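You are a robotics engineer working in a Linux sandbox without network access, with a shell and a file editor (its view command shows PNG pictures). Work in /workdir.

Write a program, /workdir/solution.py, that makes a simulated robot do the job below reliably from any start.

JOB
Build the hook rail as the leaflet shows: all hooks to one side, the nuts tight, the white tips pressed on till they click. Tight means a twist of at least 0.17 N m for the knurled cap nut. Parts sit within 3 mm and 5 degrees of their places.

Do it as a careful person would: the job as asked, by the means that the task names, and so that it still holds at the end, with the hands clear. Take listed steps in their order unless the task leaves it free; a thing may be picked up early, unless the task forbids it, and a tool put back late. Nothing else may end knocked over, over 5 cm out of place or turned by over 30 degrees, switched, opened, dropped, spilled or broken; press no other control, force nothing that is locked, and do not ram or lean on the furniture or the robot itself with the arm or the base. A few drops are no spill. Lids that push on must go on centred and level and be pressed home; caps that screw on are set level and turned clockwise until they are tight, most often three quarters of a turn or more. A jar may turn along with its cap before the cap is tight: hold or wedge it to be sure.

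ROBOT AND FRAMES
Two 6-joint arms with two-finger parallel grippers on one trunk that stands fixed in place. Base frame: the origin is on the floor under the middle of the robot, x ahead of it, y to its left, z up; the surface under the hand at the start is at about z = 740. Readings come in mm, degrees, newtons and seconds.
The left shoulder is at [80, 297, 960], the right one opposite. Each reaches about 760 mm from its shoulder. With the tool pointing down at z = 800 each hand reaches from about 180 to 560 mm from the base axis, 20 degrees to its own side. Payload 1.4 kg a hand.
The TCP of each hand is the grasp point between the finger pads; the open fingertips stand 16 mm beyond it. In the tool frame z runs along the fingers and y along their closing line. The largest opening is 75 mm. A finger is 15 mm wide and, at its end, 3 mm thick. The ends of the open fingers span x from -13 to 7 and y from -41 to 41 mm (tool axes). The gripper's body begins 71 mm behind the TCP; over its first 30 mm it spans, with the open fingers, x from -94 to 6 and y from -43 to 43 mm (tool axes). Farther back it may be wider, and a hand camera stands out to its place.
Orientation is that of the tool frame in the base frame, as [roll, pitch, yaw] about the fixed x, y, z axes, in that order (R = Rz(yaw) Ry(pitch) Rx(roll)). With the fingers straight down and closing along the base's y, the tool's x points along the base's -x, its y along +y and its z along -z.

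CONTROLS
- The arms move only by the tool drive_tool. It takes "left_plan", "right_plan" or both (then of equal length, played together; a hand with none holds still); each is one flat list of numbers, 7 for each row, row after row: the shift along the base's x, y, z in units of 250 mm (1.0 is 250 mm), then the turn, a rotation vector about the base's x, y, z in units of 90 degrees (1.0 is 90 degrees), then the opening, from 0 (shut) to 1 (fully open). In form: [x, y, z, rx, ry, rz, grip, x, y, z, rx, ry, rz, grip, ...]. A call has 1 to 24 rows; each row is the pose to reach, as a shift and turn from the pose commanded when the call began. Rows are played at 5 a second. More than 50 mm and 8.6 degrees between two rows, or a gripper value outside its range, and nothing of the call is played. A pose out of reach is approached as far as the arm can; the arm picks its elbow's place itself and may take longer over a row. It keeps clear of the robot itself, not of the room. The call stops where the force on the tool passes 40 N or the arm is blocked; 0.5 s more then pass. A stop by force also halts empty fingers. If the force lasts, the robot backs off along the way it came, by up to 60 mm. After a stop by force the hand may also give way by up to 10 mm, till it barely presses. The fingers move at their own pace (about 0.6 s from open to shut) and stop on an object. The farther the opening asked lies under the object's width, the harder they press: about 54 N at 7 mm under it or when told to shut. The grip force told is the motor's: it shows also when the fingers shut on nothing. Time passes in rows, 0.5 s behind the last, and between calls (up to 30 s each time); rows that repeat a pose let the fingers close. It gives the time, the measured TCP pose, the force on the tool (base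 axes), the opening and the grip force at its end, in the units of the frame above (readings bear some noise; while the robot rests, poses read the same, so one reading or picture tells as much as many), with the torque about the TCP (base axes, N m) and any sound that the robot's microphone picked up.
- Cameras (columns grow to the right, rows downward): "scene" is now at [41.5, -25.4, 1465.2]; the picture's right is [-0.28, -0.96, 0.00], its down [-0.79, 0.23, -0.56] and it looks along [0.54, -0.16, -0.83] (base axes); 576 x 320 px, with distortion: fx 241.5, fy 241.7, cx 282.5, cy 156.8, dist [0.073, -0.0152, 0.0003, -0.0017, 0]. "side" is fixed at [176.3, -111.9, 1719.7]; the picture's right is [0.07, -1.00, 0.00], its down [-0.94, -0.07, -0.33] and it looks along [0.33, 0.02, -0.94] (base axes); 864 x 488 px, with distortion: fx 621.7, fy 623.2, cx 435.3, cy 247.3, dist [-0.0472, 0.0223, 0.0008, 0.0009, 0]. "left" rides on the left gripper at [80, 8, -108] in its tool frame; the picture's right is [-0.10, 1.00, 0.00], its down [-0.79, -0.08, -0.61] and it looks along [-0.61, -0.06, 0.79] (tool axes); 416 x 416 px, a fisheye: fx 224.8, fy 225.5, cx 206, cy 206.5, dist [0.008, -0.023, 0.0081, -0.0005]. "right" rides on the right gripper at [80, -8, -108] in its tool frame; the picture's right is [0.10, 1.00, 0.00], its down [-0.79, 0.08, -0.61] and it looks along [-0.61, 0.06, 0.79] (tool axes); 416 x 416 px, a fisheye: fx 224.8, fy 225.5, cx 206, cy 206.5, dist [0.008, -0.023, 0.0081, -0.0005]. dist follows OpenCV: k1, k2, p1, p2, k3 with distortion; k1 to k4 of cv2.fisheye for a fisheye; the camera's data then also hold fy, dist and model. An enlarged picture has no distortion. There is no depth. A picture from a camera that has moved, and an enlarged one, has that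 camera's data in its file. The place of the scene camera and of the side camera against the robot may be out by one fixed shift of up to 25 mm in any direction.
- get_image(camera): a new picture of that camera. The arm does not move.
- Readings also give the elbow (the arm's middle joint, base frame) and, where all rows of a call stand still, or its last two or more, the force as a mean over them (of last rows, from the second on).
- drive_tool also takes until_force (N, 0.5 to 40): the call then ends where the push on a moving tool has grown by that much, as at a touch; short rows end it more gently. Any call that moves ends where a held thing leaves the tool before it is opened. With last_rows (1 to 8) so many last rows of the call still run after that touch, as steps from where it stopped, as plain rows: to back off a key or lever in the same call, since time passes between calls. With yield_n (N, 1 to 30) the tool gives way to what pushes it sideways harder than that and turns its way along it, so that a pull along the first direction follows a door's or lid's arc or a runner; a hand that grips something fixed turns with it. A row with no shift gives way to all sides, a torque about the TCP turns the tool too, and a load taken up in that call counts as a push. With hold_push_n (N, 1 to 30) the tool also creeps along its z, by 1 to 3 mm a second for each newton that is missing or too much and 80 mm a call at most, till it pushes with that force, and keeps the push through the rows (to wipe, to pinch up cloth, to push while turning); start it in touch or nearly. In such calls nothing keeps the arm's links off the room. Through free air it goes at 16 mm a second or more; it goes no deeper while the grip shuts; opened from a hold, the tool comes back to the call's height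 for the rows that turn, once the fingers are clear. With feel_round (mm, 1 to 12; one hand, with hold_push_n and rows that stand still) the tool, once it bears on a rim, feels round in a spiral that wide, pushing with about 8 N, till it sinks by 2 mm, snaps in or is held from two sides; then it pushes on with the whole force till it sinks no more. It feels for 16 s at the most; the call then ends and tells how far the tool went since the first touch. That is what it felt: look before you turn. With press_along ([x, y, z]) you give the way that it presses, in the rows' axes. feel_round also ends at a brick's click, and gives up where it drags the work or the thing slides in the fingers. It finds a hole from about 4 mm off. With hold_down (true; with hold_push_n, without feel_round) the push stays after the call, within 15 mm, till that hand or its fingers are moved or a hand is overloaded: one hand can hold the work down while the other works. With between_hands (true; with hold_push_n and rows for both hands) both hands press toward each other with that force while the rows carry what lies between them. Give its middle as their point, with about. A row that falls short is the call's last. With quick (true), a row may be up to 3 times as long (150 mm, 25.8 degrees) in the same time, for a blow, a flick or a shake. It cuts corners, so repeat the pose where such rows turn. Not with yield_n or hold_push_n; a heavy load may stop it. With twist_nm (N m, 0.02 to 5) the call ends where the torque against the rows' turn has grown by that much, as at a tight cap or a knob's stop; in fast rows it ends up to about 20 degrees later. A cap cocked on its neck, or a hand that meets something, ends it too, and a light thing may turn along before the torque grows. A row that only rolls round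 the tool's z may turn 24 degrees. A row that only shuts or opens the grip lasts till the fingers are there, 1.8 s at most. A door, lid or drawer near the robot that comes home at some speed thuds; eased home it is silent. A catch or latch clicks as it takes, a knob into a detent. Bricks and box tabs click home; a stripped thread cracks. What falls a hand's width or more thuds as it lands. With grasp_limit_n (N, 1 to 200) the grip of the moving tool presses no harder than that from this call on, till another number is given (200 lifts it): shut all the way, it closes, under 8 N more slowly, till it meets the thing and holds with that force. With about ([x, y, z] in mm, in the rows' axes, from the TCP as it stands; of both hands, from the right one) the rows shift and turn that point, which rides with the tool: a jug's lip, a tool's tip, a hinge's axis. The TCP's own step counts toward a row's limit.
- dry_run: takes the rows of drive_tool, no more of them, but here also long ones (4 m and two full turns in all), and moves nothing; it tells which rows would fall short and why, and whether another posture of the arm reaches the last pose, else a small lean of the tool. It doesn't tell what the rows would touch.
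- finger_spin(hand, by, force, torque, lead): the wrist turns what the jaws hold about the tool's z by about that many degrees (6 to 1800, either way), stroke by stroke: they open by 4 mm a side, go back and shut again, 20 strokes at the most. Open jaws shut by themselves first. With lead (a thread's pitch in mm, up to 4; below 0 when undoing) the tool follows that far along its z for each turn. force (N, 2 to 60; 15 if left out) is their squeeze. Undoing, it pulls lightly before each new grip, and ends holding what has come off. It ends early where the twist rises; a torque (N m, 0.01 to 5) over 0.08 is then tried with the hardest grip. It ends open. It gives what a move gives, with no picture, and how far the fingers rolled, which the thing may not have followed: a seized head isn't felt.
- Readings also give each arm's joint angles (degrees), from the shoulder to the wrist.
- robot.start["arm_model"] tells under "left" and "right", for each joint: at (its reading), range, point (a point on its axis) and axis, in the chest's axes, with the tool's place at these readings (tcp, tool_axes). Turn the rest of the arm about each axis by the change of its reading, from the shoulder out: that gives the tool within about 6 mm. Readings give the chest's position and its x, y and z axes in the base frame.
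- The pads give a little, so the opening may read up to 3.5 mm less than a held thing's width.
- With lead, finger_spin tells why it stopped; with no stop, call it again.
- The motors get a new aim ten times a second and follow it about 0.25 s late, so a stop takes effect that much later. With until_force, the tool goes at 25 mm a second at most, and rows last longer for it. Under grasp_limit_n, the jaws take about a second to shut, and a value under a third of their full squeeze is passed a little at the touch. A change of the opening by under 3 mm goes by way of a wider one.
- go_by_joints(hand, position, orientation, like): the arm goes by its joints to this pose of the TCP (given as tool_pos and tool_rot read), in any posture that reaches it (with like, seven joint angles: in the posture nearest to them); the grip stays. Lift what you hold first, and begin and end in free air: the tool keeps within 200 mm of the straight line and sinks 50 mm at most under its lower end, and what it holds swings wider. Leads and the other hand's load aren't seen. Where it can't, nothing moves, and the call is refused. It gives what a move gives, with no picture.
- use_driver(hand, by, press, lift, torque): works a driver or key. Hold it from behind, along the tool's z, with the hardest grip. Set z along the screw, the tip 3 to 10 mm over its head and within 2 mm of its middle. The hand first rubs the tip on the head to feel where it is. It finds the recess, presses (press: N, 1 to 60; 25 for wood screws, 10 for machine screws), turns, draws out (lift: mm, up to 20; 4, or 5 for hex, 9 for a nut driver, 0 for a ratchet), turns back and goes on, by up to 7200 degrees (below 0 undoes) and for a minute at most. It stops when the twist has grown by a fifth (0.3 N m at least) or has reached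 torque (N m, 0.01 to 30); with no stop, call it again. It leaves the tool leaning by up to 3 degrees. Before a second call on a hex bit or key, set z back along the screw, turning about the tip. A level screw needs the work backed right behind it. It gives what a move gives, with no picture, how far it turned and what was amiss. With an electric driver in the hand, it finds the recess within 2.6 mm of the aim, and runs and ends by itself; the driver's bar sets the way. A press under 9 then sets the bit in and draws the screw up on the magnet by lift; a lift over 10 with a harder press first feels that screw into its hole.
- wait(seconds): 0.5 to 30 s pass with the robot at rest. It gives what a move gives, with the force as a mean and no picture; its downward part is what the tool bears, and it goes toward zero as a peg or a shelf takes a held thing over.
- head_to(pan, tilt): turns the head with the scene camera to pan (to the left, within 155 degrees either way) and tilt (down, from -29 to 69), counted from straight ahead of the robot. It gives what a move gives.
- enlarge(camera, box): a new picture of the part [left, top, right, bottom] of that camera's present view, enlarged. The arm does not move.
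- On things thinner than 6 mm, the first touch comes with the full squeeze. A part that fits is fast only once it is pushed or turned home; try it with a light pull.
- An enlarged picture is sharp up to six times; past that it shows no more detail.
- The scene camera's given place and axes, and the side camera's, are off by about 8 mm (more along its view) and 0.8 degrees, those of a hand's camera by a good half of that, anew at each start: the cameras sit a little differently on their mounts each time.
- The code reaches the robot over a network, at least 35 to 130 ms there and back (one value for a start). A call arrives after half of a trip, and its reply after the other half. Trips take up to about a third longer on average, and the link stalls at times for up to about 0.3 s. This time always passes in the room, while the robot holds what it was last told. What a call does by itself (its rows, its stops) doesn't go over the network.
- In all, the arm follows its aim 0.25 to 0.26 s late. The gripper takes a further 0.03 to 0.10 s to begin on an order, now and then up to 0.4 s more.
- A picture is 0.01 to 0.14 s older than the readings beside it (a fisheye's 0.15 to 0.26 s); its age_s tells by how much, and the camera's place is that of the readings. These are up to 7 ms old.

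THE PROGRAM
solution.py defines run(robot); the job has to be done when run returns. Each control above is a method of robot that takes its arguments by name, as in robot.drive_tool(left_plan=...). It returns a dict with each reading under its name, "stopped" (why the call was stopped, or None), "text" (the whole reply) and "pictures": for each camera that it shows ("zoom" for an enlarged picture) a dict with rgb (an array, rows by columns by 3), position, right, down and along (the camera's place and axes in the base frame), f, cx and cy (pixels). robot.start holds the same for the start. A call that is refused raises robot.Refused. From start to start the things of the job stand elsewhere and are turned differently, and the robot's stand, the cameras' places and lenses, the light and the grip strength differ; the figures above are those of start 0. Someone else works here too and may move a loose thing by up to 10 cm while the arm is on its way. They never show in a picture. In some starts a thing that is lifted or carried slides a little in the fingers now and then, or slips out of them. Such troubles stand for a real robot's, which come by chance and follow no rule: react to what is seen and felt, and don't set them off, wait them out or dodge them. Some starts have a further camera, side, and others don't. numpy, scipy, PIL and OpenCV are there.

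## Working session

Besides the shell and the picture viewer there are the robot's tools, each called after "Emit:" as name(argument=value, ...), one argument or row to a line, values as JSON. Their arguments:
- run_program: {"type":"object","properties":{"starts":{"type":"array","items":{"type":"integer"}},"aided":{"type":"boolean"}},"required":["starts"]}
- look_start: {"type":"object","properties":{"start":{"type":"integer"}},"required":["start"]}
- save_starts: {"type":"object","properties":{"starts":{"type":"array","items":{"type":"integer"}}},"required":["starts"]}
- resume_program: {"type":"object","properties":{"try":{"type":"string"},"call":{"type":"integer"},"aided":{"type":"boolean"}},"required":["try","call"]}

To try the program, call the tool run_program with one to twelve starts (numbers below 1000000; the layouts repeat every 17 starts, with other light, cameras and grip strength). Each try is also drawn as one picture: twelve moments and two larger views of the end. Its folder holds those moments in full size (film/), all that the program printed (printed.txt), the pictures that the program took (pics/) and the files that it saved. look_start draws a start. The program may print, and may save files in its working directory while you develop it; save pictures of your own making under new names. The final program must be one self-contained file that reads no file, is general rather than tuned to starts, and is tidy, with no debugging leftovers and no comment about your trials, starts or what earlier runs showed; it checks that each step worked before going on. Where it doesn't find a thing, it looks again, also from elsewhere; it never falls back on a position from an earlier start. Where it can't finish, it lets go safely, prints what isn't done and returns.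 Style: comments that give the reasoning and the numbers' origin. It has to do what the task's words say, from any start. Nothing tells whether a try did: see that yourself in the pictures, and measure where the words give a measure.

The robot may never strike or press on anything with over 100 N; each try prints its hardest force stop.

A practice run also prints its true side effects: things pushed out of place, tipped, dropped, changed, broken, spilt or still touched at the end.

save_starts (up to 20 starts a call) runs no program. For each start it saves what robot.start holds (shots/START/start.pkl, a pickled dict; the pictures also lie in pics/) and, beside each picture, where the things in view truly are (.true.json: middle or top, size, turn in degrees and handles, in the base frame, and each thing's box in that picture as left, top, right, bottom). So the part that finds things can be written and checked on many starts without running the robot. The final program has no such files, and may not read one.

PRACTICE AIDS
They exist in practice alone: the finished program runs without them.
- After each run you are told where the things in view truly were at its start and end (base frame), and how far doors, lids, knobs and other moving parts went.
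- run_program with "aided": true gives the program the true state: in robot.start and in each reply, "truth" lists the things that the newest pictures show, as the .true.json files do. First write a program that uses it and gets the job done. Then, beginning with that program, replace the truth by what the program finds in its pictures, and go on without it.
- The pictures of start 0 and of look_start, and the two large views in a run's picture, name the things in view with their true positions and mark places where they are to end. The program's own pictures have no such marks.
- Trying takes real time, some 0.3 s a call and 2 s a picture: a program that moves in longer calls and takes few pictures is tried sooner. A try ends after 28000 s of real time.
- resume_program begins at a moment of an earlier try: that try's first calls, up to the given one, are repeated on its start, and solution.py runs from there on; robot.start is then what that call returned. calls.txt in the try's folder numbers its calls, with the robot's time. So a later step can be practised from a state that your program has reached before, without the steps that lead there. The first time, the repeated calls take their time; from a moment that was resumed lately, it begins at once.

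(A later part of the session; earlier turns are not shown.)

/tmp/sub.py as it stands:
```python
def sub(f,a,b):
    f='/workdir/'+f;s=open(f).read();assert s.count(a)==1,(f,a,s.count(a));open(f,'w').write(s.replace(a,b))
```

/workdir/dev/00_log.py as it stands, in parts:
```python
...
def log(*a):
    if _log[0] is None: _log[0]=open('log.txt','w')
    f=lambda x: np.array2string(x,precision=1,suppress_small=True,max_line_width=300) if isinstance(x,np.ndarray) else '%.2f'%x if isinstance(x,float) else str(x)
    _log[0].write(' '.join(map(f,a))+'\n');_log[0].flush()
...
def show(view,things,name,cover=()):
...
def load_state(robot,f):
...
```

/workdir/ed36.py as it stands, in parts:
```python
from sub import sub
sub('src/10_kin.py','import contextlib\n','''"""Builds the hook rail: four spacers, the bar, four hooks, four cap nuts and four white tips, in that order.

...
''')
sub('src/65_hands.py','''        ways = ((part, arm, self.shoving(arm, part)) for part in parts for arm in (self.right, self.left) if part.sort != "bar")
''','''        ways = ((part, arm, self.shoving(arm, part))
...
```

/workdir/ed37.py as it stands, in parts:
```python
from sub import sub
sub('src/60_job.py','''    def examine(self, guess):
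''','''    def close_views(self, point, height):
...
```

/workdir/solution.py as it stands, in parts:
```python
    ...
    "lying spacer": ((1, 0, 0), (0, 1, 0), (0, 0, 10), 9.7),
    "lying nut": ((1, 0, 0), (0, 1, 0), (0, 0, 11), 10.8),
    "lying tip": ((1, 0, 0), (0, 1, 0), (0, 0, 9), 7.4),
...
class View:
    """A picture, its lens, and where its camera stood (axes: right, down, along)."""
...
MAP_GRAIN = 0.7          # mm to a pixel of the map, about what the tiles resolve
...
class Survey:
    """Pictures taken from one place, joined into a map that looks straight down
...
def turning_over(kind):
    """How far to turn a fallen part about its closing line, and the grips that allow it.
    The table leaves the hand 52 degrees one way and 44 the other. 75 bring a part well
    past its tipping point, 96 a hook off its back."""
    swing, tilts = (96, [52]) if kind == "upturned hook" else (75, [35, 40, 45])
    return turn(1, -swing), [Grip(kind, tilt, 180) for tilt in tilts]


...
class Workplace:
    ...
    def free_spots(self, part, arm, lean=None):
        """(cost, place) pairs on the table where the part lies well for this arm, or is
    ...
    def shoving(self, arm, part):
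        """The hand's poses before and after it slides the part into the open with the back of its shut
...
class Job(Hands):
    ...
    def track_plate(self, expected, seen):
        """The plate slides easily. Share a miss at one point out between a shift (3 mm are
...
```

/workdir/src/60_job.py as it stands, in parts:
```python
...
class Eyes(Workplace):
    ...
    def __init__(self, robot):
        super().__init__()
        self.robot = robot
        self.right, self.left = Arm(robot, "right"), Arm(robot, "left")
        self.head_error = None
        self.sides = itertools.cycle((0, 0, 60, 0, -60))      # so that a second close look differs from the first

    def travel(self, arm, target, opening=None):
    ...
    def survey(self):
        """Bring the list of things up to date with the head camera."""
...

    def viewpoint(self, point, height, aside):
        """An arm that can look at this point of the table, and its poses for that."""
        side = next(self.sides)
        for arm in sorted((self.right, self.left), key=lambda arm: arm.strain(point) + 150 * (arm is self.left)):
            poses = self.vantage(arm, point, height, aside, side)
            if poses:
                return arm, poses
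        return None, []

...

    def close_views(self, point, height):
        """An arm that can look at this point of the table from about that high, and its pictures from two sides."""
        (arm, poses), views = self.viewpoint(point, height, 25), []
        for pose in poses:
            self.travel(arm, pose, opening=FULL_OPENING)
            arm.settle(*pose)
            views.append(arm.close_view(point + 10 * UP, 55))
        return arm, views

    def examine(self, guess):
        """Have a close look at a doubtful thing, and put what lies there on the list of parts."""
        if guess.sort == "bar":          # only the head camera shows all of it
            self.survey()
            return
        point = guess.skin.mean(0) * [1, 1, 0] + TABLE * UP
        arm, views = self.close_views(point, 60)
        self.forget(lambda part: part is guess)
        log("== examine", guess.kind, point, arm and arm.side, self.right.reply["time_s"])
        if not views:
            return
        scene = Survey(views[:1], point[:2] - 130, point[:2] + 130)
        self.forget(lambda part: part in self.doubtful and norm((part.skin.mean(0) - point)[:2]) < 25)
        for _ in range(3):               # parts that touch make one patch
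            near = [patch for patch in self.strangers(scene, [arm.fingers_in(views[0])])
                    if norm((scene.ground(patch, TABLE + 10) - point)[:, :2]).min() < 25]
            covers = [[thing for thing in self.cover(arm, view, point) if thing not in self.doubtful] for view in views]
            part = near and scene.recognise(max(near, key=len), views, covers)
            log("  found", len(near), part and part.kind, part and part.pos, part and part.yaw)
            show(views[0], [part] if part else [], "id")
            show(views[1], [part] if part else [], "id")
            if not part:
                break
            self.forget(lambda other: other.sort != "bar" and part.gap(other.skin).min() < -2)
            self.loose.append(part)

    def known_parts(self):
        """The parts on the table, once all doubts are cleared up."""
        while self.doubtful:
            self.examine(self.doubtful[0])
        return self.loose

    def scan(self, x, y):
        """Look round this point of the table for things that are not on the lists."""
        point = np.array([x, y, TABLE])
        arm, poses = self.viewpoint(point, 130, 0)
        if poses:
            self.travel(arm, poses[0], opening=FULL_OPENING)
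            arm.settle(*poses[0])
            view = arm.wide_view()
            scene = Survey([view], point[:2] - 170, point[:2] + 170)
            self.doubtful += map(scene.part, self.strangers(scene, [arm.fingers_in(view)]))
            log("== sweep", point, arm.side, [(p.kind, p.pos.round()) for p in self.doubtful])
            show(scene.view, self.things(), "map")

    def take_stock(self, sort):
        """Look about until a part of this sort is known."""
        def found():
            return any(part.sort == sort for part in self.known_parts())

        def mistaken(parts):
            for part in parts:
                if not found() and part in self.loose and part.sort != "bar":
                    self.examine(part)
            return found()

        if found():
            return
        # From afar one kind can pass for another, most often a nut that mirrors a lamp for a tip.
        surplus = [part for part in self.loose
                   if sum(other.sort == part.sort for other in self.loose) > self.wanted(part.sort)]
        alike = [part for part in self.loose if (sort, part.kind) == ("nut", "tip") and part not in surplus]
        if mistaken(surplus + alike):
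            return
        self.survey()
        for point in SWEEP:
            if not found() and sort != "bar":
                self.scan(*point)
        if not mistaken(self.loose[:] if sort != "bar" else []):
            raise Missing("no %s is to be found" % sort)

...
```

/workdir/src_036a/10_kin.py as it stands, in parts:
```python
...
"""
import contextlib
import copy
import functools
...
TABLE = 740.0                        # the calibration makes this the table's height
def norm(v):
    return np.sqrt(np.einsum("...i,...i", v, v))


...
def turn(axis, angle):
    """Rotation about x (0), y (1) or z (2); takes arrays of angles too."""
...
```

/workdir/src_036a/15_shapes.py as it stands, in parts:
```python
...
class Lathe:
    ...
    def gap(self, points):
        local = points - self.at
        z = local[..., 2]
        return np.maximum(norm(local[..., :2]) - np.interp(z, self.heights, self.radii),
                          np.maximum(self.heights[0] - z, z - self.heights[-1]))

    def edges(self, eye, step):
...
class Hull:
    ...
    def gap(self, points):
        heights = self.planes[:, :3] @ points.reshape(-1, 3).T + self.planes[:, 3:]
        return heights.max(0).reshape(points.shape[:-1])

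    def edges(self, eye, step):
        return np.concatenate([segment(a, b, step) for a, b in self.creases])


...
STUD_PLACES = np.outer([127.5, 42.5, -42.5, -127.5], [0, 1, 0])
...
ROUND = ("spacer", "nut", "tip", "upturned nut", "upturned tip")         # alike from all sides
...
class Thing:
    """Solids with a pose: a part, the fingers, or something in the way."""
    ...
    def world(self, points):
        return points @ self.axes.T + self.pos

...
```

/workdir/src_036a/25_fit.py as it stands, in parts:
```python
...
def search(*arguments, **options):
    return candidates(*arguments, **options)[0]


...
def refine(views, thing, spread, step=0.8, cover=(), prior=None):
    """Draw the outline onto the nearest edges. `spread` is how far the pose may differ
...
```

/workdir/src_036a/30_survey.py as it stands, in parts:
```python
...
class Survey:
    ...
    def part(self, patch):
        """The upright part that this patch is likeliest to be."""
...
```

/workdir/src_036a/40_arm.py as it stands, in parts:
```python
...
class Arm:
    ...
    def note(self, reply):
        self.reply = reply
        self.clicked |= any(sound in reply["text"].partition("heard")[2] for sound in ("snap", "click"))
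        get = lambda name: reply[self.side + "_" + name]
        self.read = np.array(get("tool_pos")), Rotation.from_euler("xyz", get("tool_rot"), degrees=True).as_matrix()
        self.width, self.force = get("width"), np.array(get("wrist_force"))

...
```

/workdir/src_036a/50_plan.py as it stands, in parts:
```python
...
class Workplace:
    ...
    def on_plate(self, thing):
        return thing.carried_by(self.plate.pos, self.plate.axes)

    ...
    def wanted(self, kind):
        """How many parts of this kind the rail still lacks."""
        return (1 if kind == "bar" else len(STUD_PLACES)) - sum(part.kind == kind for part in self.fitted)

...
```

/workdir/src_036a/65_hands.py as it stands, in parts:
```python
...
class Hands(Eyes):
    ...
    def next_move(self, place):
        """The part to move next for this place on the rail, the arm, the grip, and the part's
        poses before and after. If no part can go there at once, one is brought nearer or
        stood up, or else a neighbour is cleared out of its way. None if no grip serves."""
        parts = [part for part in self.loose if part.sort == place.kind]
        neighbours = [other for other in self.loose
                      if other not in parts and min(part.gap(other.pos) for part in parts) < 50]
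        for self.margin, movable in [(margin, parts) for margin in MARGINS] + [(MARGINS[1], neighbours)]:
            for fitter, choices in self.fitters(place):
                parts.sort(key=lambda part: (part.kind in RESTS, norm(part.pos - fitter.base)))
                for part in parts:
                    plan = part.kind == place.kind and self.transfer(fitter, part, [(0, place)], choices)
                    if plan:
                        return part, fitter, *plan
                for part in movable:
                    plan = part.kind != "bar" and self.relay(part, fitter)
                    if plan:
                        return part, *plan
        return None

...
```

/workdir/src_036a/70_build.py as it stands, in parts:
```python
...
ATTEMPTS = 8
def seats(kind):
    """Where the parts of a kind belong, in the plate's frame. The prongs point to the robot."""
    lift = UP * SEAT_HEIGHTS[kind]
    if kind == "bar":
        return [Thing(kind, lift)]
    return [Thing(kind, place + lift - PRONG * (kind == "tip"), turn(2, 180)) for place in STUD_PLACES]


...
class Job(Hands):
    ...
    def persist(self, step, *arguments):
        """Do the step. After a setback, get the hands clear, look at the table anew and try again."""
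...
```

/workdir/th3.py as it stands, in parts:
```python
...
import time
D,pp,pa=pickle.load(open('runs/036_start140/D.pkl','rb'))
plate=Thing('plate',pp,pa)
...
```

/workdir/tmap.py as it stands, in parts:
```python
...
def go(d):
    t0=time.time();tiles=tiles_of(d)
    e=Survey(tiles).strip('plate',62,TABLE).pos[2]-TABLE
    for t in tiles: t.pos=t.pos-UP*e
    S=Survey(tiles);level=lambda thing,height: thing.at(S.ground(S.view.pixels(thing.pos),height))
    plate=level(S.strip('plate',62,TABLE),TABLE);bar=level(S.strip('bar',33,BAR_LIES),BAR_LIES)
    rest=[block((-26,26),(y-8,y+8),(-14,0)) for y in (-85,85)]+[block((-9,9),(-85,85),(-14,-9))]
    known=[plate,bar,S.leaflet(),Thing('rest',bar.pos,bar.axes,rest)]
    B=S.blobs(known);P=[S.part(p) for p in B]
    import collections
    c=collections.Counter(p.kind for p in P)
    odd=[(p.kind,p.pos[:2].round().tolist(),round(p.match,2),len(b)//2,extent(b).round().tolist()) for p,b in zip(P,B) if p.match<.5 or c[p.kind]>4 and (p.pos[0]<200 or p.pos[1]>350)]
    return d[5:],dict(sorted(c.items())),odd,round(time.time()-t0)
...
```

```bash
cd /workdir && cat > ed38.py <<'EOF'
from sub import sub
sub('src/60_job.py','''    def viewpoint(self, point, height, aside):
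        """An arm that can look at this point of the table, and its poses for that."""
        side = next(self.sides)
''','''    def viewpoint(self, point, height, aside, side):
        """An arm that can look at this point of the table, and its poses for that."""
''')
sub('src/60_job.py','''    def close_views(self, point, height):
        """An arm that can look at this point of the table from about that high, and its pictures from two sides."""
        (arm, poses), views = self.viewpoint(point, height, 25), []
''','''    def close_views(self, point, height, side):
        """An arm that can look at this point of the table, and two of its pictures from 50 mm apart."""
        (arm, poses), views = self.viewpoint(point, height, 25, side), []
''')
sub('src/60_job.py','self.close_views(point, 60)','self.close_views(point, 60, next(self.sides))')
sub('src/60_job.py','self.viewpoint(point, 130, 0)','self.viewpoint(point, 130, 0, next(self.sides))')
sub('src/60_job.py','''    def take_stock(self, sort):
        """Look about until a part of this sort is known."""
        def found():
            return any(part.sort == sort for part in self.known_parts())
''','''    def search_rail(self, sort):
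        """Look for a round part that has dropped onto the rail, where no map shows it. Black on
        black, a lying spacer is clear only from its end, so each stud is looked at from three sides."""
        rail = [Thing("studs", self.plate.pos, self.plate.axes, self.plate.solids[1:])] + self.fitted
        taken = rail + self.loose
        offsets = list(itertools.product((-14, 14), (-28, 0, 28), (8,) if self.wanted("bar") else (8, 30)))
        best, best_score = None, 0.5         # the plate's corners alone match up to 0.45
        for place, side in itertools.product(STUD_PLACES, (-60, 0, 60)):
            _, views = self.close_views(self.plate.world(place), 90, side)
            for view, lying, offset in itertools.product(views, (False, True), offsets):
                guess = Thing("lying " * lying + sort, self.plate.world(place + offset))
                rough = search(view, guess, 20, range(0, 360, 6) if lying else (0,), cover=rail)
                found = refine(views, rough, [2, 2, 1, 0, 0, 4 * lying], cover=rail)
                score = found.match * len(found.edges(view.pos, 2, rail)[0]) / len(found.edges(view.pos, 2)[0])
                if score > best_score and min(thing.gap(found.skin).min() for thing in taken) > -1.5:
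                    best, best_score = found, score
                    log("  on rail", found.kind, found.pos, found.yaw, score)
                    show(view, [found], "rail")
        self.loose += [best] if best else []

    def take_stock(self, sort):
        """Look about until all parts of this sort are known, since a lost one may lie in the others' way."""
        def count():
            return sum(part.sort == sort for part in self.known_parts())

        def found():
            return count() >= self.wanted(sort)
''')
sub('src/60_job.py','''        if not mistaken(self.loose[:] if sort != "bar" else []):
            raise Missing''','''        if not found() and sort in ROUND:
            self.search_rail(sort)
        if not mistaken(self.loose[:] if sort != "bar" else []) and not count():
            raise Missing''')
EOF
python3 ed38.py && cat > dev/e21.py <<'EOF'

def run(robot):
    import traceback, pickle
    global print, SWEEP
    print=log
    try:
        now=robot.start
        J=load_state(robot,'/workdir/runs/035_start140/cal.pkl')
        for a in (J.right,J.left):
            a.note(now);a.aim=a.read;a.opening=a.width
        SWEEP=SWEEP[:1]
        J.survey()
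        J.persist(J.fit, seats('spacer')[0])
        log(J.loose and [(p.kind,p.pos) for p in J.loose if p.sort=='spacer'])
    except Exception:
        log(traceback.format_exc())
EOF
./build.sh dev/00_log.py dev/e21.py
```

```text
(no output)
```

Emit:
resume_program(
  try="035_start140",
  call=136,
)

```text
start 140: the program ran to its end; ended at 958 s after 385 calls; force stops 0; side effects: none; picture: runs/037_start140/film.png
truly, at the start (base frame, mm): wall plate middle [448.0, -292.0, 768.0], turned -90.0 degrees; face bar middle [530.0, -145.0, 757.0], turned -94.0 degrees; rail spacer middle [254.0, -267.0, 748.0], turned 160.0 degrees; rail hook middle [602.0, -367.0, 760.0], turned -179.0 degrees; rail spacer middle [344.0, -136.0, 748.0], turned 138.0 degrees; rail hook middle [331.0, -268.0, 760.0], turned -139.0 degrees; rail spacer middle [393.0, -44.0, 748.0], turned -138.0 degrees; rail hook middle [354.0, -541.0, 760.0], turned 20.0 degrees; rail spacer middle [350.0, -30.0, 748.0], turned 106.0 degrees; rail hook middle [334.0, -333.0, 760.0], turned 90.0 degrees; knurled cap nut middle [496.0, 86.0, 751.0], turned 95.0 degrees; hook tip middle [601.0, -51.0, 748.0], turned -91.0 degrees; knurled cap nut middle [454.0, 28.0, 751.0], turned 10.0 degrees; hook tip middle [375.0, -203.0, 748.0], turned 30.0 degrees; knurled cap nut middle [522.0, 135.0, 751.0], turned 103.0 degrees; hook tip middle [405.0, 87.0, 748.0], turned 27.0 degrees
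truly, at the end (base frame, mm): wall plate middle [448.0, -292.0, 768.0], turned -90.0 degrees; face bar middle [530.0, -145.0, 757.0], turned -94.0 degrees; rail spacer middle [457.0, -182.0, 757.0], turned -166.0 degrees; rail hook middle [602.0, -367.0, 760.0], turned -179.0 degrees; rail spacer middle [448.0, -164.0, 756.0], turned -137.0 degrees; rail hook middle [331.0, -268.0, 760.0], turned -139.0 degrees; rail spacer middle [393.0, -44.0, 748.0], turned -138.0 degrees; rail hook middle [354.0, -541.0, 760.0], turned 20.0 degrees; rail spacer middle [350.0, -30.0, 748.0], turned 106.0 degrees; rail hook middle [334.0, -333.0, 760.0], turned 90.0 degrees; knurled cap nut middle [496.0, 86.0, 751.0], turned 95.0 degrees; hook tip middle [601.0, -51.0, 748.0], turned -91.0 degrees; knurled cap nut middle [454.0, 28.0, 751.0], turned 10.0 degrees; hook tip middle [375.0, -203.0, 748.0], turned 30.0 degrees; knurled cap nut middle [522.0, 135.0, 751.0], turned 103.0 degrees; hook tip middle [405.0, 87.0, 748.0], turned 27.0 degrees
```

```bash
cd /workdir; grep -v "settle\|route\|^     " runs/037_start140/log.txt | cut -c1-200; ls runs/037_start140/*.jpg | wc -l
```

```text
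follow [ 0.3 -0.1 -0.5] 0.27 0.56
gone spacer [ 241.7 -257.4  740. ]
survey 234.30 bar 517 -132, hook 590 -371, hook 338 -517, hook 306 -323, hook 330 -270, nut 506 148, nut 482 100, nut 440 41, spacer 379 -32, spacer 337 -18, spacer 331 -124, tip 588 -37, tip 391 99, 
== examine nut [312.6  87.2 740. ] right 255.50
  found 1 nut [315.1  86.  741.2] -0.00
  found 0 [] [] []
follow [ 0.  -0.8 -0.5] 0.28 0.57
survey 270.90 bar 517 -133, hook 590 -371, hook 338 -517, hook 306 -323, hook 330 -270, nut 506 148, nut 482 100, nut 440 41, nut 315 86, spacer 379 -32, spacer 337 -18, spacer 331 -124, tip 588 -37, 
== sweep [ 210. -300.  740.] right [('nut', array([ 172., -201.,  740.]))]
== examine nut [ 171.8 -200.8  740. ] right 294.50
  found 0 [] [] []
  on rail lying spacer [ 439.3 -167.8  748.5] -83.05 0.62
  on rail lying spacer [ 438.8 -163.8  748.4] 96.92 0.62
== fetch spacer 0 0.00 0 spacer right 0.30 [ 331.3 -124.4  740. ] [ 434.4 -153.2  748.5] 110.57 453.70
look spacer [ 1.   1.  -0.2] 0.00 0.78
look spacer [-0.5 -0.1 -0.3] 0.00 0.83
shut 17.60 [ 0.1 -1.3  1. ] [-0.3 -0.3 -0.7]
held 17.80 [-1.1 -0.   0.7] [-0.3  1.9 -0.1] 0.90
held 17.60 [-0.1  0.   0.1] [-0. -0. -0.] 0.79
pin [0.5 0.  0. ] 0.59
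touch 2.31 [-1.1  0.5  0.7]
peck 0 0 depth 29.57 [-0.2 -0.6] [0.2 0.6 2.7]
shake 29.58 [ 0.4 -0.3] [0.  0.7 2.6]
shake 29.64 [ 0.3 -0.4] [0.  0.9 2.1]
shake 29.49 [ 0.1 -0.6] [-0.2  0.7  2.6]
shake 29.40 [-0.6 -0.4] [-1.3  0.2  1.2]
shake 29.63 [-0.3 -0.6] [-0.3  0.7  2. ]
shake 29.47 [-0.5 -0.2] [ 0.8 -0.7  0.7]
shake 29.42 [-0.5 -0.2] [2.7 1.9 2.4]
shake 29.21 [-0.2 -0.2] [3.1 2.  3.5]
shake 29.28 [-0.6 -0.2] [-0.1  0.2  0. ]
SETBACK a spacer sticks on its way down 524.40
Looking again, because a spacer sticks on its way down.
table [ 329.9 -123.5  758.5] [1.8 1.6 2.8]
table [ 329.  -124.   758.2] [-0.2 -0.2  3.4]
follow [ 0.1 -0.  -0.5] 0.36 0.55
survey 543.10 bar 517 -132, hook 590 -371, hook 338 -517, hook 306 -323, hook 330 -270, lying spacer 439 -164, nut 506 148, nut 482 100, nut 440 41, nut 315 86, spacer 379 -32, spacer 337 -18, tip 588
== examine spacer [ 328.8 -124.3  740. ] right 560.40
  found 1 spacer [ 328.9 -124.5  740.3] 0.00
  found 0 [] [] []
== fetch spacer 0 0.00 0 spacer right 0.30 [ 328.9 -124.5  740.3] [ 434.8 -153.2  748.5] 110.46 560.40
look spacer [ 0.5  0.1 -0.2] 0.00 0.76
look spacer [-0.   0.   0.1] 0.00 0.83
shut 17.60 [ 1.3  0.9 -0.2] [ 0.2 -0.  -1.4]
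held 17.60 [-1.  -0.   0.7] [-0.5  1.6 -0.1] 0.93
held 17.60 [-0.1  0.   0.1] [-0.  0. -0.] 0.77
pin [ 0.2 -0.5 -0.1] 0.58
touch 2.04 [-0.8 -0.2  1.8]
peck 0 0 depth 29.56 [0.1 0.4] [2.  1.6 2.9]
shake 29.66 [-0.1 -0.2] [1.  1.4 1.7]
shake 29.39 [0.2 0.1] [1.2 0.5 1.8]
shake 29.44 [-0.3 -0.1] [0.2 0.2 2.6]
shake 29.53 [-0.4 -0.2] [0.6 1.7 2.8]
shake 29.52 [ 0.4 -0.2] [0.1 0.6 1.6]
shake 29.49 [-0.4  0.2] [-0.8  0.1  1.5]
shake 29.61 [-0.3 -0. ] [-1.6 -0.4  1.4]
shake 29.52 [-0.1 -0.2] [0.1 0.7 2.3]
shake 29.67 [-0.2  0.2] [-0.8  0.5  1.5]
SETBACK a spacer sticks on its way down 637.20
Looking again, because a spacer sticks on its way down.
table [ 329.2 -123.2  757.9] [1.4 0.9 1.9]
table [ 329.2 -123.3  757.7] [-1.1 -0.1  1.6]
follow [-0.  -0.5 -0.5] 0.35 0.57
survey 656.30 bar 517 -133, hook 590 -371, hook 338 -517, hook 306 -323, hook 330 -270, lying spacer 439 -164, nut 506 148, nut 482 100, nut 440 41, nut 315 86, spacer 379 -32, spacer 337 -18, tip 588
== examine spacer [ 328.6 -123.8  740. ] right 673.50
  found 1 spacer [ 328.9 -124.1  739.8] 0.00
  found 0 [] [] []
== fetch spacer 0 0.00 0 spacer right 0.30 [ 328.9 -124.1  739.8] [ 434.9 -153.6  748.5] 110.43 673.50
look spacer [-0.1  0.4 -0.1] 0.00 0.76
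look spacer [ 0.1 -0.7  0.4] 0.00 0.84
shut 17.60 [-0.3 -1.2  1.3] [ 0.  -1.2 -1. ]
held 17.60 [-0.9 -0.  -0.3] [-0.3  1.7  0. ] 0.92
held 17.60 [ 0.   0.  -0.1] [-0.1 -0.   0.1] 0.78
pin [ 0.3  0.6 -0.4] 0.64
touch 1.73 [0.  0.9 2.8]
peck 0 0 depth 1.07 [0.8 0.1] [-1.8 -0.1  0. ]
peck 1.50 0 depth 29.49 [-0.5  0.3] [-1.6  1.1  2.2]
shake 29.59 [-0.1  0. ] [ 0.4 -0.4  2.9]
shake 29.33 [-0.7  0.2] [-2.  0.  1.]
shake 29.44 [-1.   0.8] [1.9 0.5 3.5]
shake 29.51 [-0.7 -0.2] [-1.3  0.4  0.7]
shake 29.64 [-0.8  0.8] [-2.7 -0.3  1. ]
shake 29.59 [-1.   0.4] [-0.9  0.   0.9]
shake 29.51 [-0.9  0.9] [1.2 0.  0.9]
shake 29.84 [-0.4  0.1] [1.2 1.2 2.5]
shake 29.62 [-0.5  0.7] [0.2 0.3 1.6]
SETBACK a spacer sticks on its way down 754.30
Looking again, because a spacer sticks on its way down.
table [ 328.2 -123.8  757.1] [1.4 0.7 2.8]
table [ 328.  -124.   756.8] [0.1 0.2 2.6]
follow [ 0.6  0.9 -0.5] 0.30 0.64
survey 773.10 bar 517 -131, hook 590 -371, hook 338 -517, hook 306 -323, hook 330 -270, lying spacer 439 -164, nut 506 148, nut 482 100, nut 440 41, nut 315 86, spacer 379 -32, spacer 337 -18, tip 588
== examine spacer [ 328.1 -124.2  740. ] right 790.40
  found 1 spacer [ 328.4 -124.7  740.1] 0.00
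  found 0 [] [] []
== fetch spacer 0 0.00 0 spacer right 0.30 [ 328.4 -124.7  740.1] [ 435.2 -153.1  748.5] 110.35 790.40
look spacer [ 0.4  0.3 -0.4] 0.00 0.74
look spacer [-0.2  0.5  0. ] 0.00 0.82
shut 17.60 [-1.4 -1.5  0.4] [-1.6 -0.4 -1.4]
held 18.40 [-1.2 -0.   1.4] [-0.3  1.3 -0. ] 0.85
held 17.60 [-0.2  0.   2.7] [ 0.  -0.3  0. ] 0.73
pin [ 0.2 -0.  -0.3] 0.61
touch 1.74 [ 1.  -0.2  2.5]
peck 0 0 depth 29.47 [-0.1  0.1] [-0.5 -0.3  1.5]
shake 29.55 [-0.  -0.3] [0.5 0.4 2.3]
shake 29.55 [ 0.2 -0.6] [-1.1 -0.1  0.4]
shake 29.44 [-0.7 -0.1] [-0.6  0.2 -0.2]
shake 29.67 [-0.5 -0.4] [-0.4  0.4  1.7]
shake 29.36 [-0.5 -0.4] [-1.4 -0.1  1.3]
shake 29.67 [-0.5  0. ] [-0.5  0.1  1. ]
shake 29.45 [-0.5 -0.1] [1.4 0.7 1.6]
shake 29.45 [-0.4 -0.6] [-2.4 -0.7  1.4]
shake 29.70 [-0.3 -0.3] [-0.8  1.   2.1]
SETBACK a spacer sticks on its way down 865.30
Looking again, because a spacer sticks on its way down.
table [ 325.6 -124.8  761.5] [ 1.1 -0.2  2. ]
table [ 325.5 -125.   761.3] [2.4 0.8 3.4]
follow [ 0.2  0.1 -0.5] 0.40 0.58
survey 884.20 bar 517 -132, hook 590 -371, hook 338 -517, hook 306 -323, hook 330 -270, lying spacer 439 -164, nut 506 148, nut 482 100, nut 440 41, nut 315 86, spacer 379 -32, spacer 337 -18, tip 588
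== examine spacer [ 326.9 -124.4  740. ] right 903.20
  found 1 spacer [ 327.1 -125.1  740.7] -0.00
  found 0 [] [] []
== fetch spacer 20 0.00 0 spacer right 1.30 [ 327.1 -125.1  740.7] [ 435.4 -153.2  748.5] 110.30 903.20
look spacer [ 1.2  0.8 -0.7] 0.00 0.85
look spacer [-0.3 -0.4 -0.2] 0.00 0.82
shut 17.60 [-0.5  0.5  1.4] [-0.4 -0.6 -2. ]
held 17.60 [-0.8  0.  -0.1] [-0.4  0.9  0.2] 0.97
held 17.60 [0. 0. 0.] [-0.1 -0.1  0. ] 0.99
pin [ 0.3 -0.5  0. ] 0.64
touch 1.45 [0.1 0.  1.1]
peck 0 0 depth 29.37 [-0.5  0.4] [0.6 0.  1.7]
shake 29.53 [-0.7  0.9] [ 0.8 -0.3  1.9]
shake 48.01 [-0.6  1.6] [-0.5  0.3  1.5]
[('spacer', array([379.16160786, -31.53595613, 740.        ])), ('spacer', array([336.53753255, -17.68352346, 740.        ])), ('lying spacer', array([ 438.83088026, -163.79602254,  748.44754401]))]
56
```

```bash
cd /workdir && cat > ed39.py <<'EOF'
from sub import sub
sub('src/65_hands.py','''        parts = [part for part in self.loose if part.sort == place.kind]
        neighbours =''','''        parts = [part for part in self.loose if part.sort == place.kind]
        parts = [part for part in parts if part.pos[2] > TABLE + 6] or parts         # one on the rail is in the way
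        neighbours =''')
EOF
python3 ed39.py && cat > dev/e21.py <<'EOF'

def run(robot):
    import traceback, pickle
    global print, SWEEP, ATTEMPTS
    print=log
    try:
        now=robot.start
        J=load_state(robot,'/workdir/runs/035_start140/cal.pkl')
        for a in (J.right,J.left):
            a.note(now);a.aim=a.read;a.opening=a.width
        SWEEP=SWEEP[:1];ATTEMPTS=2
        J.survey()
        J.doubtful=[]
        J.loose.append(Thing('lying spacer',[438.8,-163.8,748.4],turn(2,96.9)))
        J.persist(J.fetch, seats('spacer')[0])
        log(J.loose and [(p.kind,p.pos) for p in J.loose if p.sort=='spacer'])
    except Exception:
        log(traceback.format_exc())
EOF
./build.sh dev/00_log.py dev/e21.py; cat > tp40.py <<'EOF'
from lib import *
exec(open('dev/00_log.py').read().replace("open('log.txt','w')","sys.stdout"))
import time
class R: Refused=KeyError
J=load_state(R(),'runs/035_start140/cal.pkl')
J.loose=[p for p in J.loose if norm(p.pos-[241.7,-257.4,740])>5]
for pos,yaw in (([438.8,-163.8,748.4],96.9),([439.3,-167.8,748.5],-83.05)):
    p=Thing('lying spacer',pos,turn(2,yaw));J.loose.append(p);t=time.time()
    m=J.next_move(J.on_plate(seats('spacer')[0]))
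    print(time.time()-t,m and (m[0].kind,m[1].side,m[2].hold,m[2].tilt,m[2].turned,m[4].pos,m[4].axes[2],J.margin))
    J.loose.remove(p)
EOF
OMP_NUM_THREADS=1 timeout 120 python3 tp40.py
```

```text
4.783748626708984 ('lying spacer', 'right', 'lying spacer', 35, 180, array([260.        , -60.        , 749.73690398]), array([0.96592583, 0.        , 0.25881905]), 0.3)
2.292844533920288 ('lying spacer', 'right', 'lying spacer', 35, 180, array([260.        , -60.        , 749.73690398]), array([0.96592583, 0.        , 0.25881905]), 1.3)
```

Emit:
resume_program(
  try="035_start140",
  call=136,
)

```text
start 140: the program ran to its end; ended at 309 s after 44 calls; force stops 0; side effects: hr spacer0 is still touched; picture: runs/038_start140/film.png
truly, at the start (base frame, mm): wall plate middle [448.0, -292.0, 768.0], turned -90.0 degrees; face bar middle [530.0, -145.0, 757.0], turned -94.0 degrees; rail spacer middle [254.0, -267.0, 748.0], turned 160.0 degrees; rail hook middle [602.0, -367.0, 760.0], turned -179.0 degrees; rail spacer middle [344.0, -136.0, 748.0], turned 138.0 degrees; rail hook middle [331.0, -268.0, 760.0], turned -139.0 degrees; rail spacer middle [393.0, -44.0, 748.0], turned -138.0 degrees; rail hook middle [354.0, -541.0, 760.0], turned 20.0 degrees; rail spacer middle [350.0, -30.0, 748.0], turned 106.0 degrees; rail hook middle [334.0, -333.0, 760.0], turned 90.0 degrees; knurled cap nut middle [496.0, 86.0, 751.0], turned 95.0 degrees; hook tip middle [601.0, -51.0, 748.0], turned -91.0 degrees; knurled cap nut middle [454.0, 28.0, 751.0], turned 10.0 degrees; hook tip middle [375.0, -203.0, 748.0], turned 30.0 degrees; knurled cap nut middle [522.0, 135.0, 751.0], turned 103.0 degrees; hook tip middle [405.0, 87.0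, 748.0], turned 27.0 degrees
truly, at the end (base frame, mm): wall plate middle [448.0, -290.0, 768.0], turned -89.0 degrees; face bar middle [530.0, -145.0, 757.0], turned -94.0 degrees; rail spacer middle [270.0, -61.0, 792.0], turned 76.0 degrees; rail hook middle [602.0, -367.0, 760.0], turned -179.0 degrees; rail spacer middle [344.0, -136.0, 748.0], turned 138.0 degrees; rail hook middle [331.0, -268.0, 760.0], turned -139.0 degrees; rail spacer middle [393.0, -44.0, 748.0], turned -138.0 degrees; rail hook middle [354.0, -541.0, 760.0], turned 20.0 degrees; rail spacer middle [350.0, -30.0, 748.0], turned 106.0 degrees; rail hook middle [334.0, -333.0, 760.0], turned 90.0 degrees; knurled cap nut middle [496.0, 86.0, 751.0], turned 95.0 degrees; hook tip middle [601.0, -51.0, 748.0], turned -91.0 degrees; knurled cap nut middle [454.0, 28.0, 751.0], turned 10.0 degrees; hook tip middle [375.0, -203.0, 748.0], turned 30.0 degrees; knurled cap nut middle [522.0, 135.0, 751.0], turned 103.0 degrees; hook tip middle [405.0, 87.0, 748.0], turned 27.0 degrees
```

```bash
cd /workdir; grep -v "settle\|route\|^     " runs/038_start140/log.txt | cut -c1-200
```

```text
follow [ 0.3 -0.1 -0.5] 0.27 0.56
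gone spacer [ 241.7 -257.4  740. ]
survey 234.30 bar 517 -132, hook 590 -371, hook 338 -517, hook 306 -323, hook 330 -270, nut 506 148, nut 482 100, nut 440 41, spacer 379 -32, spacer 337 -18, spacer 331 -124, tip 588 -37, tip 391 99, 
== relay lying spacer 35 180 0 lying spacer right 0.30 [ 438.8 -163.8  748.4] [260.  -60.  749.7] -79.43 234.30
look lying spacer [-0.6  0.4 -1.2] 0.62 0.47
look lying spacer [ 0.5 -1.3 -0.1] -0.49 0.58
shut 17.60 [-1.7 -0.9 -0.3] [-0.4  0.3 -0.2]
held 17.60 [-1.8 -0.2  1.3] [ 0.2  0.2 -0. ] 0.79
held 17.60 [-1.2  0.1  1.7] [ 0.3 -1.6  0.1] 0.99
set down True [-0.8 -0.5  0.5]
== examine lying spacer [257.4 -50.7 740. ] right 288.10
  found 1 spacer [257.6 -49.6 740.4] -0.00
  found 0 [] [] []
== fetch spacer 0 0.00 0 spacer right 2.50 [257.6 -49.6 740.4] [ 434.4 -153.2  748.5] 20.57 288.10
look spacer [ 0.2  0.4 -0. ] 0.00 0.81
look spacer [ 0.2 -0.1  0.5] 0.00 0.86
shut 17.80 [-0.4 -0.4  0.9] [-0.4  0.2 -0.7]
held 17.80 [-1.3 -0.   0.5] [-0.4  1.3  0. ] 0.88
[('spacer', array([379.16160786, -31.53595613, 740.        ])), ('spacer', array([336.53753255, -17.68352346, 740.        ])), ('spacer', array([ 331.34102895, -124.41549722,  740.        ]))]
```

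```bash
cd /workdir && cat > ed40.py <<'EOF'
from sub import sub
sub('src/60_job.py','''        rail = [Thing("studs", self.plate.pos, self.plate.axes, self.plate.solids[1:])] + self.fitted
        taken = rail + self.loose
        offsets = list(itertools.product((-14, 14), (-28, 0, 28), (8,) if self.wanted("bar") else (8, 30)))
''','''        studs = [Thing("stud", self.plate.world(place)) for place in STUD_PLACES]
        levels = (8,) if self.wanted("bar") else (8, 30)                     # the tops of plate and bar
        offsets = list(itertools.product((-14, 14), (-28, 0, 28), levels))
''')
sub('src/60_job.py','''            _, views = self.close_views(self.plate.world(place), 90, side)
''','''            _, views = self.close_views(self.plate.world(place), 90, side)
            near = [thing for thing in studs + self.fitted + self.loose if thing.gap(self.plate.world(place)) < 80]
''')
sub('src/60_job.py','''                rough = search(view, guess, 20, range(0, 360, 6) if lying else (0,), cover=rail)
                found = refine(views, rough, [2, 2, 1, 0, 0, 4 * lying], cover=rail)
                score = found.match * len(found.edges(view.pos, 2, rail)[0]) / len(found.edges(view.pos, 2)[0])
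                if score > best_score and min(thing.gap(found.skin).min() for thing in taken) > -1.5:
''','''                rough = search(view, guess, 20, range(0, 360, 8) if lying else (0,), cover=near)
                found = refine(views, rough, [2, 2, 1, 0, 0, 4 * lying], cover=near)
                score = found.match * len(found.edges(view.pos, 2, near)[0]) / len(found.edges(view.pos, 2)[0])
                if score > best_score and min(thing.gap(found.skin).min() for thing in near) > -1.5:
''')
sub('src/60_job.py','''        if not found() and sort in ROUND:
            self.search_rail(sort)
        if not mistaken(self.loose[:] if sort != "bar" else []) and not count():
            raise Missing''','''        if sort != "bar" and not mistaken(self.loose[:]) and sort in ROUND:
            self.search_rail(sort)
        if not count():
            raise Missing''')
EOF
python3 ed40.py && cat > tp41.py <<'EOF'
from lib import *
exec(open('dev/00_log.py').read().replace("open('log.txt','w')","sys.stdout"))
def show(*a,**k): pass
import time
class R: Refused=KeyError
J=load_state(R(),'runs/035_start140/cal.pkl')
D,pp,pa=pickle.load(open('runs/036_start140/D.pkl','rb'))
V={}
for k,side,d,w in D:
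    v=View.__new__(View);v.__dict__.update(d);V.setdefault((k,side),[]).append(v)
def cv(point,h,side):
    k=norm(J.plate.world(STUD_PLACES)-point).argmin()
    return J.right,V.get((k,side),[])
J.close_views=cv
t=time.time();n=len(J.loose);J.search_rail('spacer');print(time.time()-t,[(p.kind,p.pos) for p in J.loose[n:]])
J.loose=[p for p in J.loose[:n] if p.sort=='tip']
J.fitted=[J.on_plate(s) for k in ('spacer','bar','hook','nut') for s in seats(k)]
for sort in ('tip',):
    t=time.time();n=len(J.loose);J.search_rail(sort);print(time.time()-t,[(p.kind,p.pos) for p in J.loose[n:]])
EOF
OMP_NUM_THREADS=1 timeout 200 python3 tp41.py; python3 strip.py solution.py; sed -n '/def close_views/,/def look(/p' solution.py
```

```text
14.977314472198486 [('lying spacer', array([ 439.02783803, -163.15671703,  748.36042525]))]
37.94706082344055 []
undefined set()
unused defs set() imports set() names {'attempts'}
unused attrs set()
unused in candidates {'total'}
unused in edges {'eye'}
2282 lines; over 125: [] over 120: 0
    def close_views(self, point, height, side):
        """An arm that can look at this point of the table, and two of its pictures from 50 mm apart."""
        (arm, poses), views = self.viewpoint(point, height, 25, side), []
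        for pose in poses:
            self.travel(arm, pose, opening=FULL_OPENING)
            arm.settle(*pose)
            views.append(arm.close_view(point + 10 * UP, 55))
        return arm, views

    def examine(self, guess):
        """Have a close look at a doubtful thing, and put what lies there on the list of parts."""
        if guess.sort == "bar":          # only the head camera shows all of it
            self.survey()
            return
        point = guess.skin.mean(0) * [1, 1, 0] + TABLE * UP
        arm, views = self.close_views(point, 60, next(self.sides))
        self.forget(lambda part: part is guess)
        if not views:
            return
        scene = Survey(views[:1], point[:2] - 130, point[:2] + 130)
        self.forget(lambda part: part in self.doubtful and norm((part.skin.mean(0) - point)[:2]) < 25)
        for _ in range(3):               # parts that touch make one patch
            near = [patch for patch in self.strangers(scene, [arm.fingers_in(views[0])])
                    if norm((scene.ground(patch, TABLE + 10) - point)[:, :2]).min() < 25]
            covers = [[thing for thing in self.cover(arm, view, point) if thing not in self.doubtful] for view in views]
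            part = near and scene.recognise(max(near, key=len), views, covers)
            if not part:
                break
            self.forget(lambda other: other.sort != "bar" and part.gap(other.skin).min() < -2)
            self.loose.append(part)

    def known_parts(self):
        """The parts on the table, once all doubts are cleared up."""
        while self.doubtful:
            self.examine(self.doubtful[0])
        return self.loose

    def scan(self, x, y):
        """Look round this point of the table for things that are not on the lists."""
        point = np.array([x, y, TABLE])
        arm, poses = self.viewpoint(point, 130, 0, next(self.sides))
        if poses:
            self.travel(arm, poses[0], opening=FULL_OPENING)
            arm.settle(*poses[0])
            view = arm.wide_view()
            scene = Survey([view], point[:2] - 170, point[:2] + 170)
            self.doubtful += map(scene.part, self.strangers(scene, [arm.fingers_in(view)]))

    def search_rail(self, sort):
        """Look for a round part that has dropped onto the rail, where no map shows it. Black on
        black, a lying spacer is clear only from its end, so each stud is looked at from three sides."""
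        studs = [Thing("stud", self.plate.world(place)) for place in STUD_PLACES]
        levels = (8,) if self.wanted("bar") else (8, 30)                     # the tops of plate and bar
        offsets = list(itertools.product((-14, 14), (-28, 0, 28), levels))
        best, best_score = None, 0.5         # the plate's corners alone match up to 0.45
        for place, side in itertools.product(STUD_PLACES, (-60, 0, 60)):
            _, views = self.close_views(self.plate.world(place), 90, side)
            near = [thing for thing in studs + self.fitted + self.loose if thing.gap(self.plate.world(place)) < 80]
            for view, lying, offset in itertools.product(views, (False, True), offsets):
                guess = Thing("lying " * lying + sort, self.plate.world(place + offset))
                rough = search(view, guess, 20, range(0, 360, 8) if lying else (0,), cover=near)
                found = refine(views, rough, [2, 2, 1, 0, 0, 4 * lying], cover=near)
                score = found.match * len(found.edges(view.pos, 2, near)[0]) / len(found.edges(view.pos, 2)[0])
                if score > best_score and min(thing.gap(found.skin).min() for thing in near) > -1.5:
                    best, best_score = found, score
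        self.loose += [best] if best else []

    def take_stock(self, sort):
        """Look about until all parts of this sort are known, since a lost one may lie in the others' way."""
        def count():
            return sum(part.sort == sort for part in self.known_parts())

        def found():
            return count() >= self.wanted(sort)

        def mistaken(parts):
            for part in parts:
                if not found() and part in self.loose and part.sort != "bar":
                    self.examine(part)
            return found()

        if found():
            return
        # From afar one kind can pass for another, most often a nut that mirrors a lamp for a tip.
        surplus = [part for part in self.loose
                   if sum(other.sort == part.sort for other in self.loose) > self.wanted(part.sort)]
        alike = [part for part in self.loose if (sort, part.kind) == ("nut", "tip") and part not in surplus]
        if mistaken(surplus + alike):
            return
        self.survey()
        for point in SWEEP:
            if not found() and sort != "bar":
                self.scan(*point)
        if sort != "bar" and not mistaken(self.loose[:]) and sort in ROUND:
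            self.search_rail(sort)
        if not count():
            raise Missing("no %s is to be found" % sort)

    def look(self, arm, thing, reach, spread, turns=(0,), but=None, level=True, cover=()):
```

```bash
cd /workdir && cat > ed41.py <<'EOF'
from sub import sub
sub('src/10_kin.py','import contextlib\n','import collections\nimport contextlib\n')
sub('src/60_job.py','''        self.head_error = None
''','''        self.head_error = None
        self.lost = collections.Counter()    # of each sort, how many a whole search has not found
''')
sub('src/60_job.py','''        self.sides = itertools.cycle((0, 0, 60, 0, -60))      # so that''','''        self.sides = itertools.cycle((0, 0, 60, 0, -60))     # so that''')
sub('src/60_job.py','''        """Look about until all parts of this sort are known, since a lost one may lie in the others' way."""
''','''        """Look about until all parts of this sort are known, since a lost one may lie in the
        others' way. One that is not found is looked for again when its turn has come."""
''')
sub('src/60_job.py','''            return count() >= self.wanted(sort)
''','''            return count() >= max(self.wanted(sort) - self.lost[sort], 1)
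''')
sub('src/60_job.py','''        if not count():
            raise Missing''','''        self.lost[sort] = max(self.wanted(sort) - count(), 0)
        if not count():
            raise Missing''')
EOF
python3 ed41.py && python3 strip.py solution.py && python3 -m py_compile solution.py && rm -rf src_039 && cp -r src src_039 && cp solution.py solution_039.py && grep -n "log(\|show(\|save_state\|open(" solution.py; diff <(cat src_035/*.py) <(cat src/*.py) | grep -c '^[<>]'
cat > tfin.py <<'EOF'
# offline smoke test of the edited lines of the tidy file
import pickle,glob,sys,time
exec(open('solution.py').read())
exec(open('dev/00_log.py').read().replace("open('log.txt','w')","sys.stdout"))
class R: Refused=KeyError
J=load_state(R(),'runs/035_start140/cal.pkl')
p=Thing('lying nut',[600,100,740],turn(2,30));J.loose.append(p)
print(len(J.free_spots(p,J.right)),len(J.free_spots(p,J.right,turning_over(p.kind)[0])))
print(J.shoving(J.right,J.loose[3]) is not None)
J.track_plate(J.plate.world(STUD_PLACES[0]),J.plate.world(STUD_PLACES[0])+[1,1,0]);print(J.plate.pos)
J.loose.remove(p);J.take_stock('spacer');J.take_stock('bar');print(J.lost)
d,_,_=pickle.load(open(sorted(glob.glob('runs/036_start140/v*_p0_0.pkl'))[0],'rb'));v=View.__new__(View);v.__dict__.update(d)
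pt=J.plate.world(STUD_PLACES[0]);s=Survey([v],pt[:2]-130,pt[:2]+130);print(s.grey.shape)
x,y=np.meshgrid(*(np.arange(far,near,-MAP_GRAIN) for far,near in zip((820,410),(120,-700))),indexing='ij')
x0,y0=np.meshgrid(np.arange(820,120,-MAP_GRAIN),np.arange(410,-700,-MAP_GRAIN),indexing='ij');print((x==x0).all(),(y==y0).all())
EOF
OMP_NUM_THREADS=1 timeout 100 python3 tfin.py
```

```text
undefined set()
unused defs set() imports set() names {'attempts'}
unused attrs set()
unused in candidates {'total'}
unused in edges {'eye'}
2286 lines; over 125: [] over 120: 0
463:    small = cv2.warpAffine(np.log(image + DARK), np.diag([1 / shrink] * 3)[:2], tuple((view.size / shrink).astype(int)))
598:    return np.log((rgb[..., 0] + 8.0) / (rgb[..., 2] + 8.0))
1383:        def in_the_open(pose, height, pull):
1400:            corners = [arm.goal, *in_the_open(arm.goal, height, pull), *in_the_open(target, height, pull)[::-1], target]
149
333 897
True
[ 436.01734408 -279.92081017  740.54549788]
Counter()
(372, 372)
True True
```

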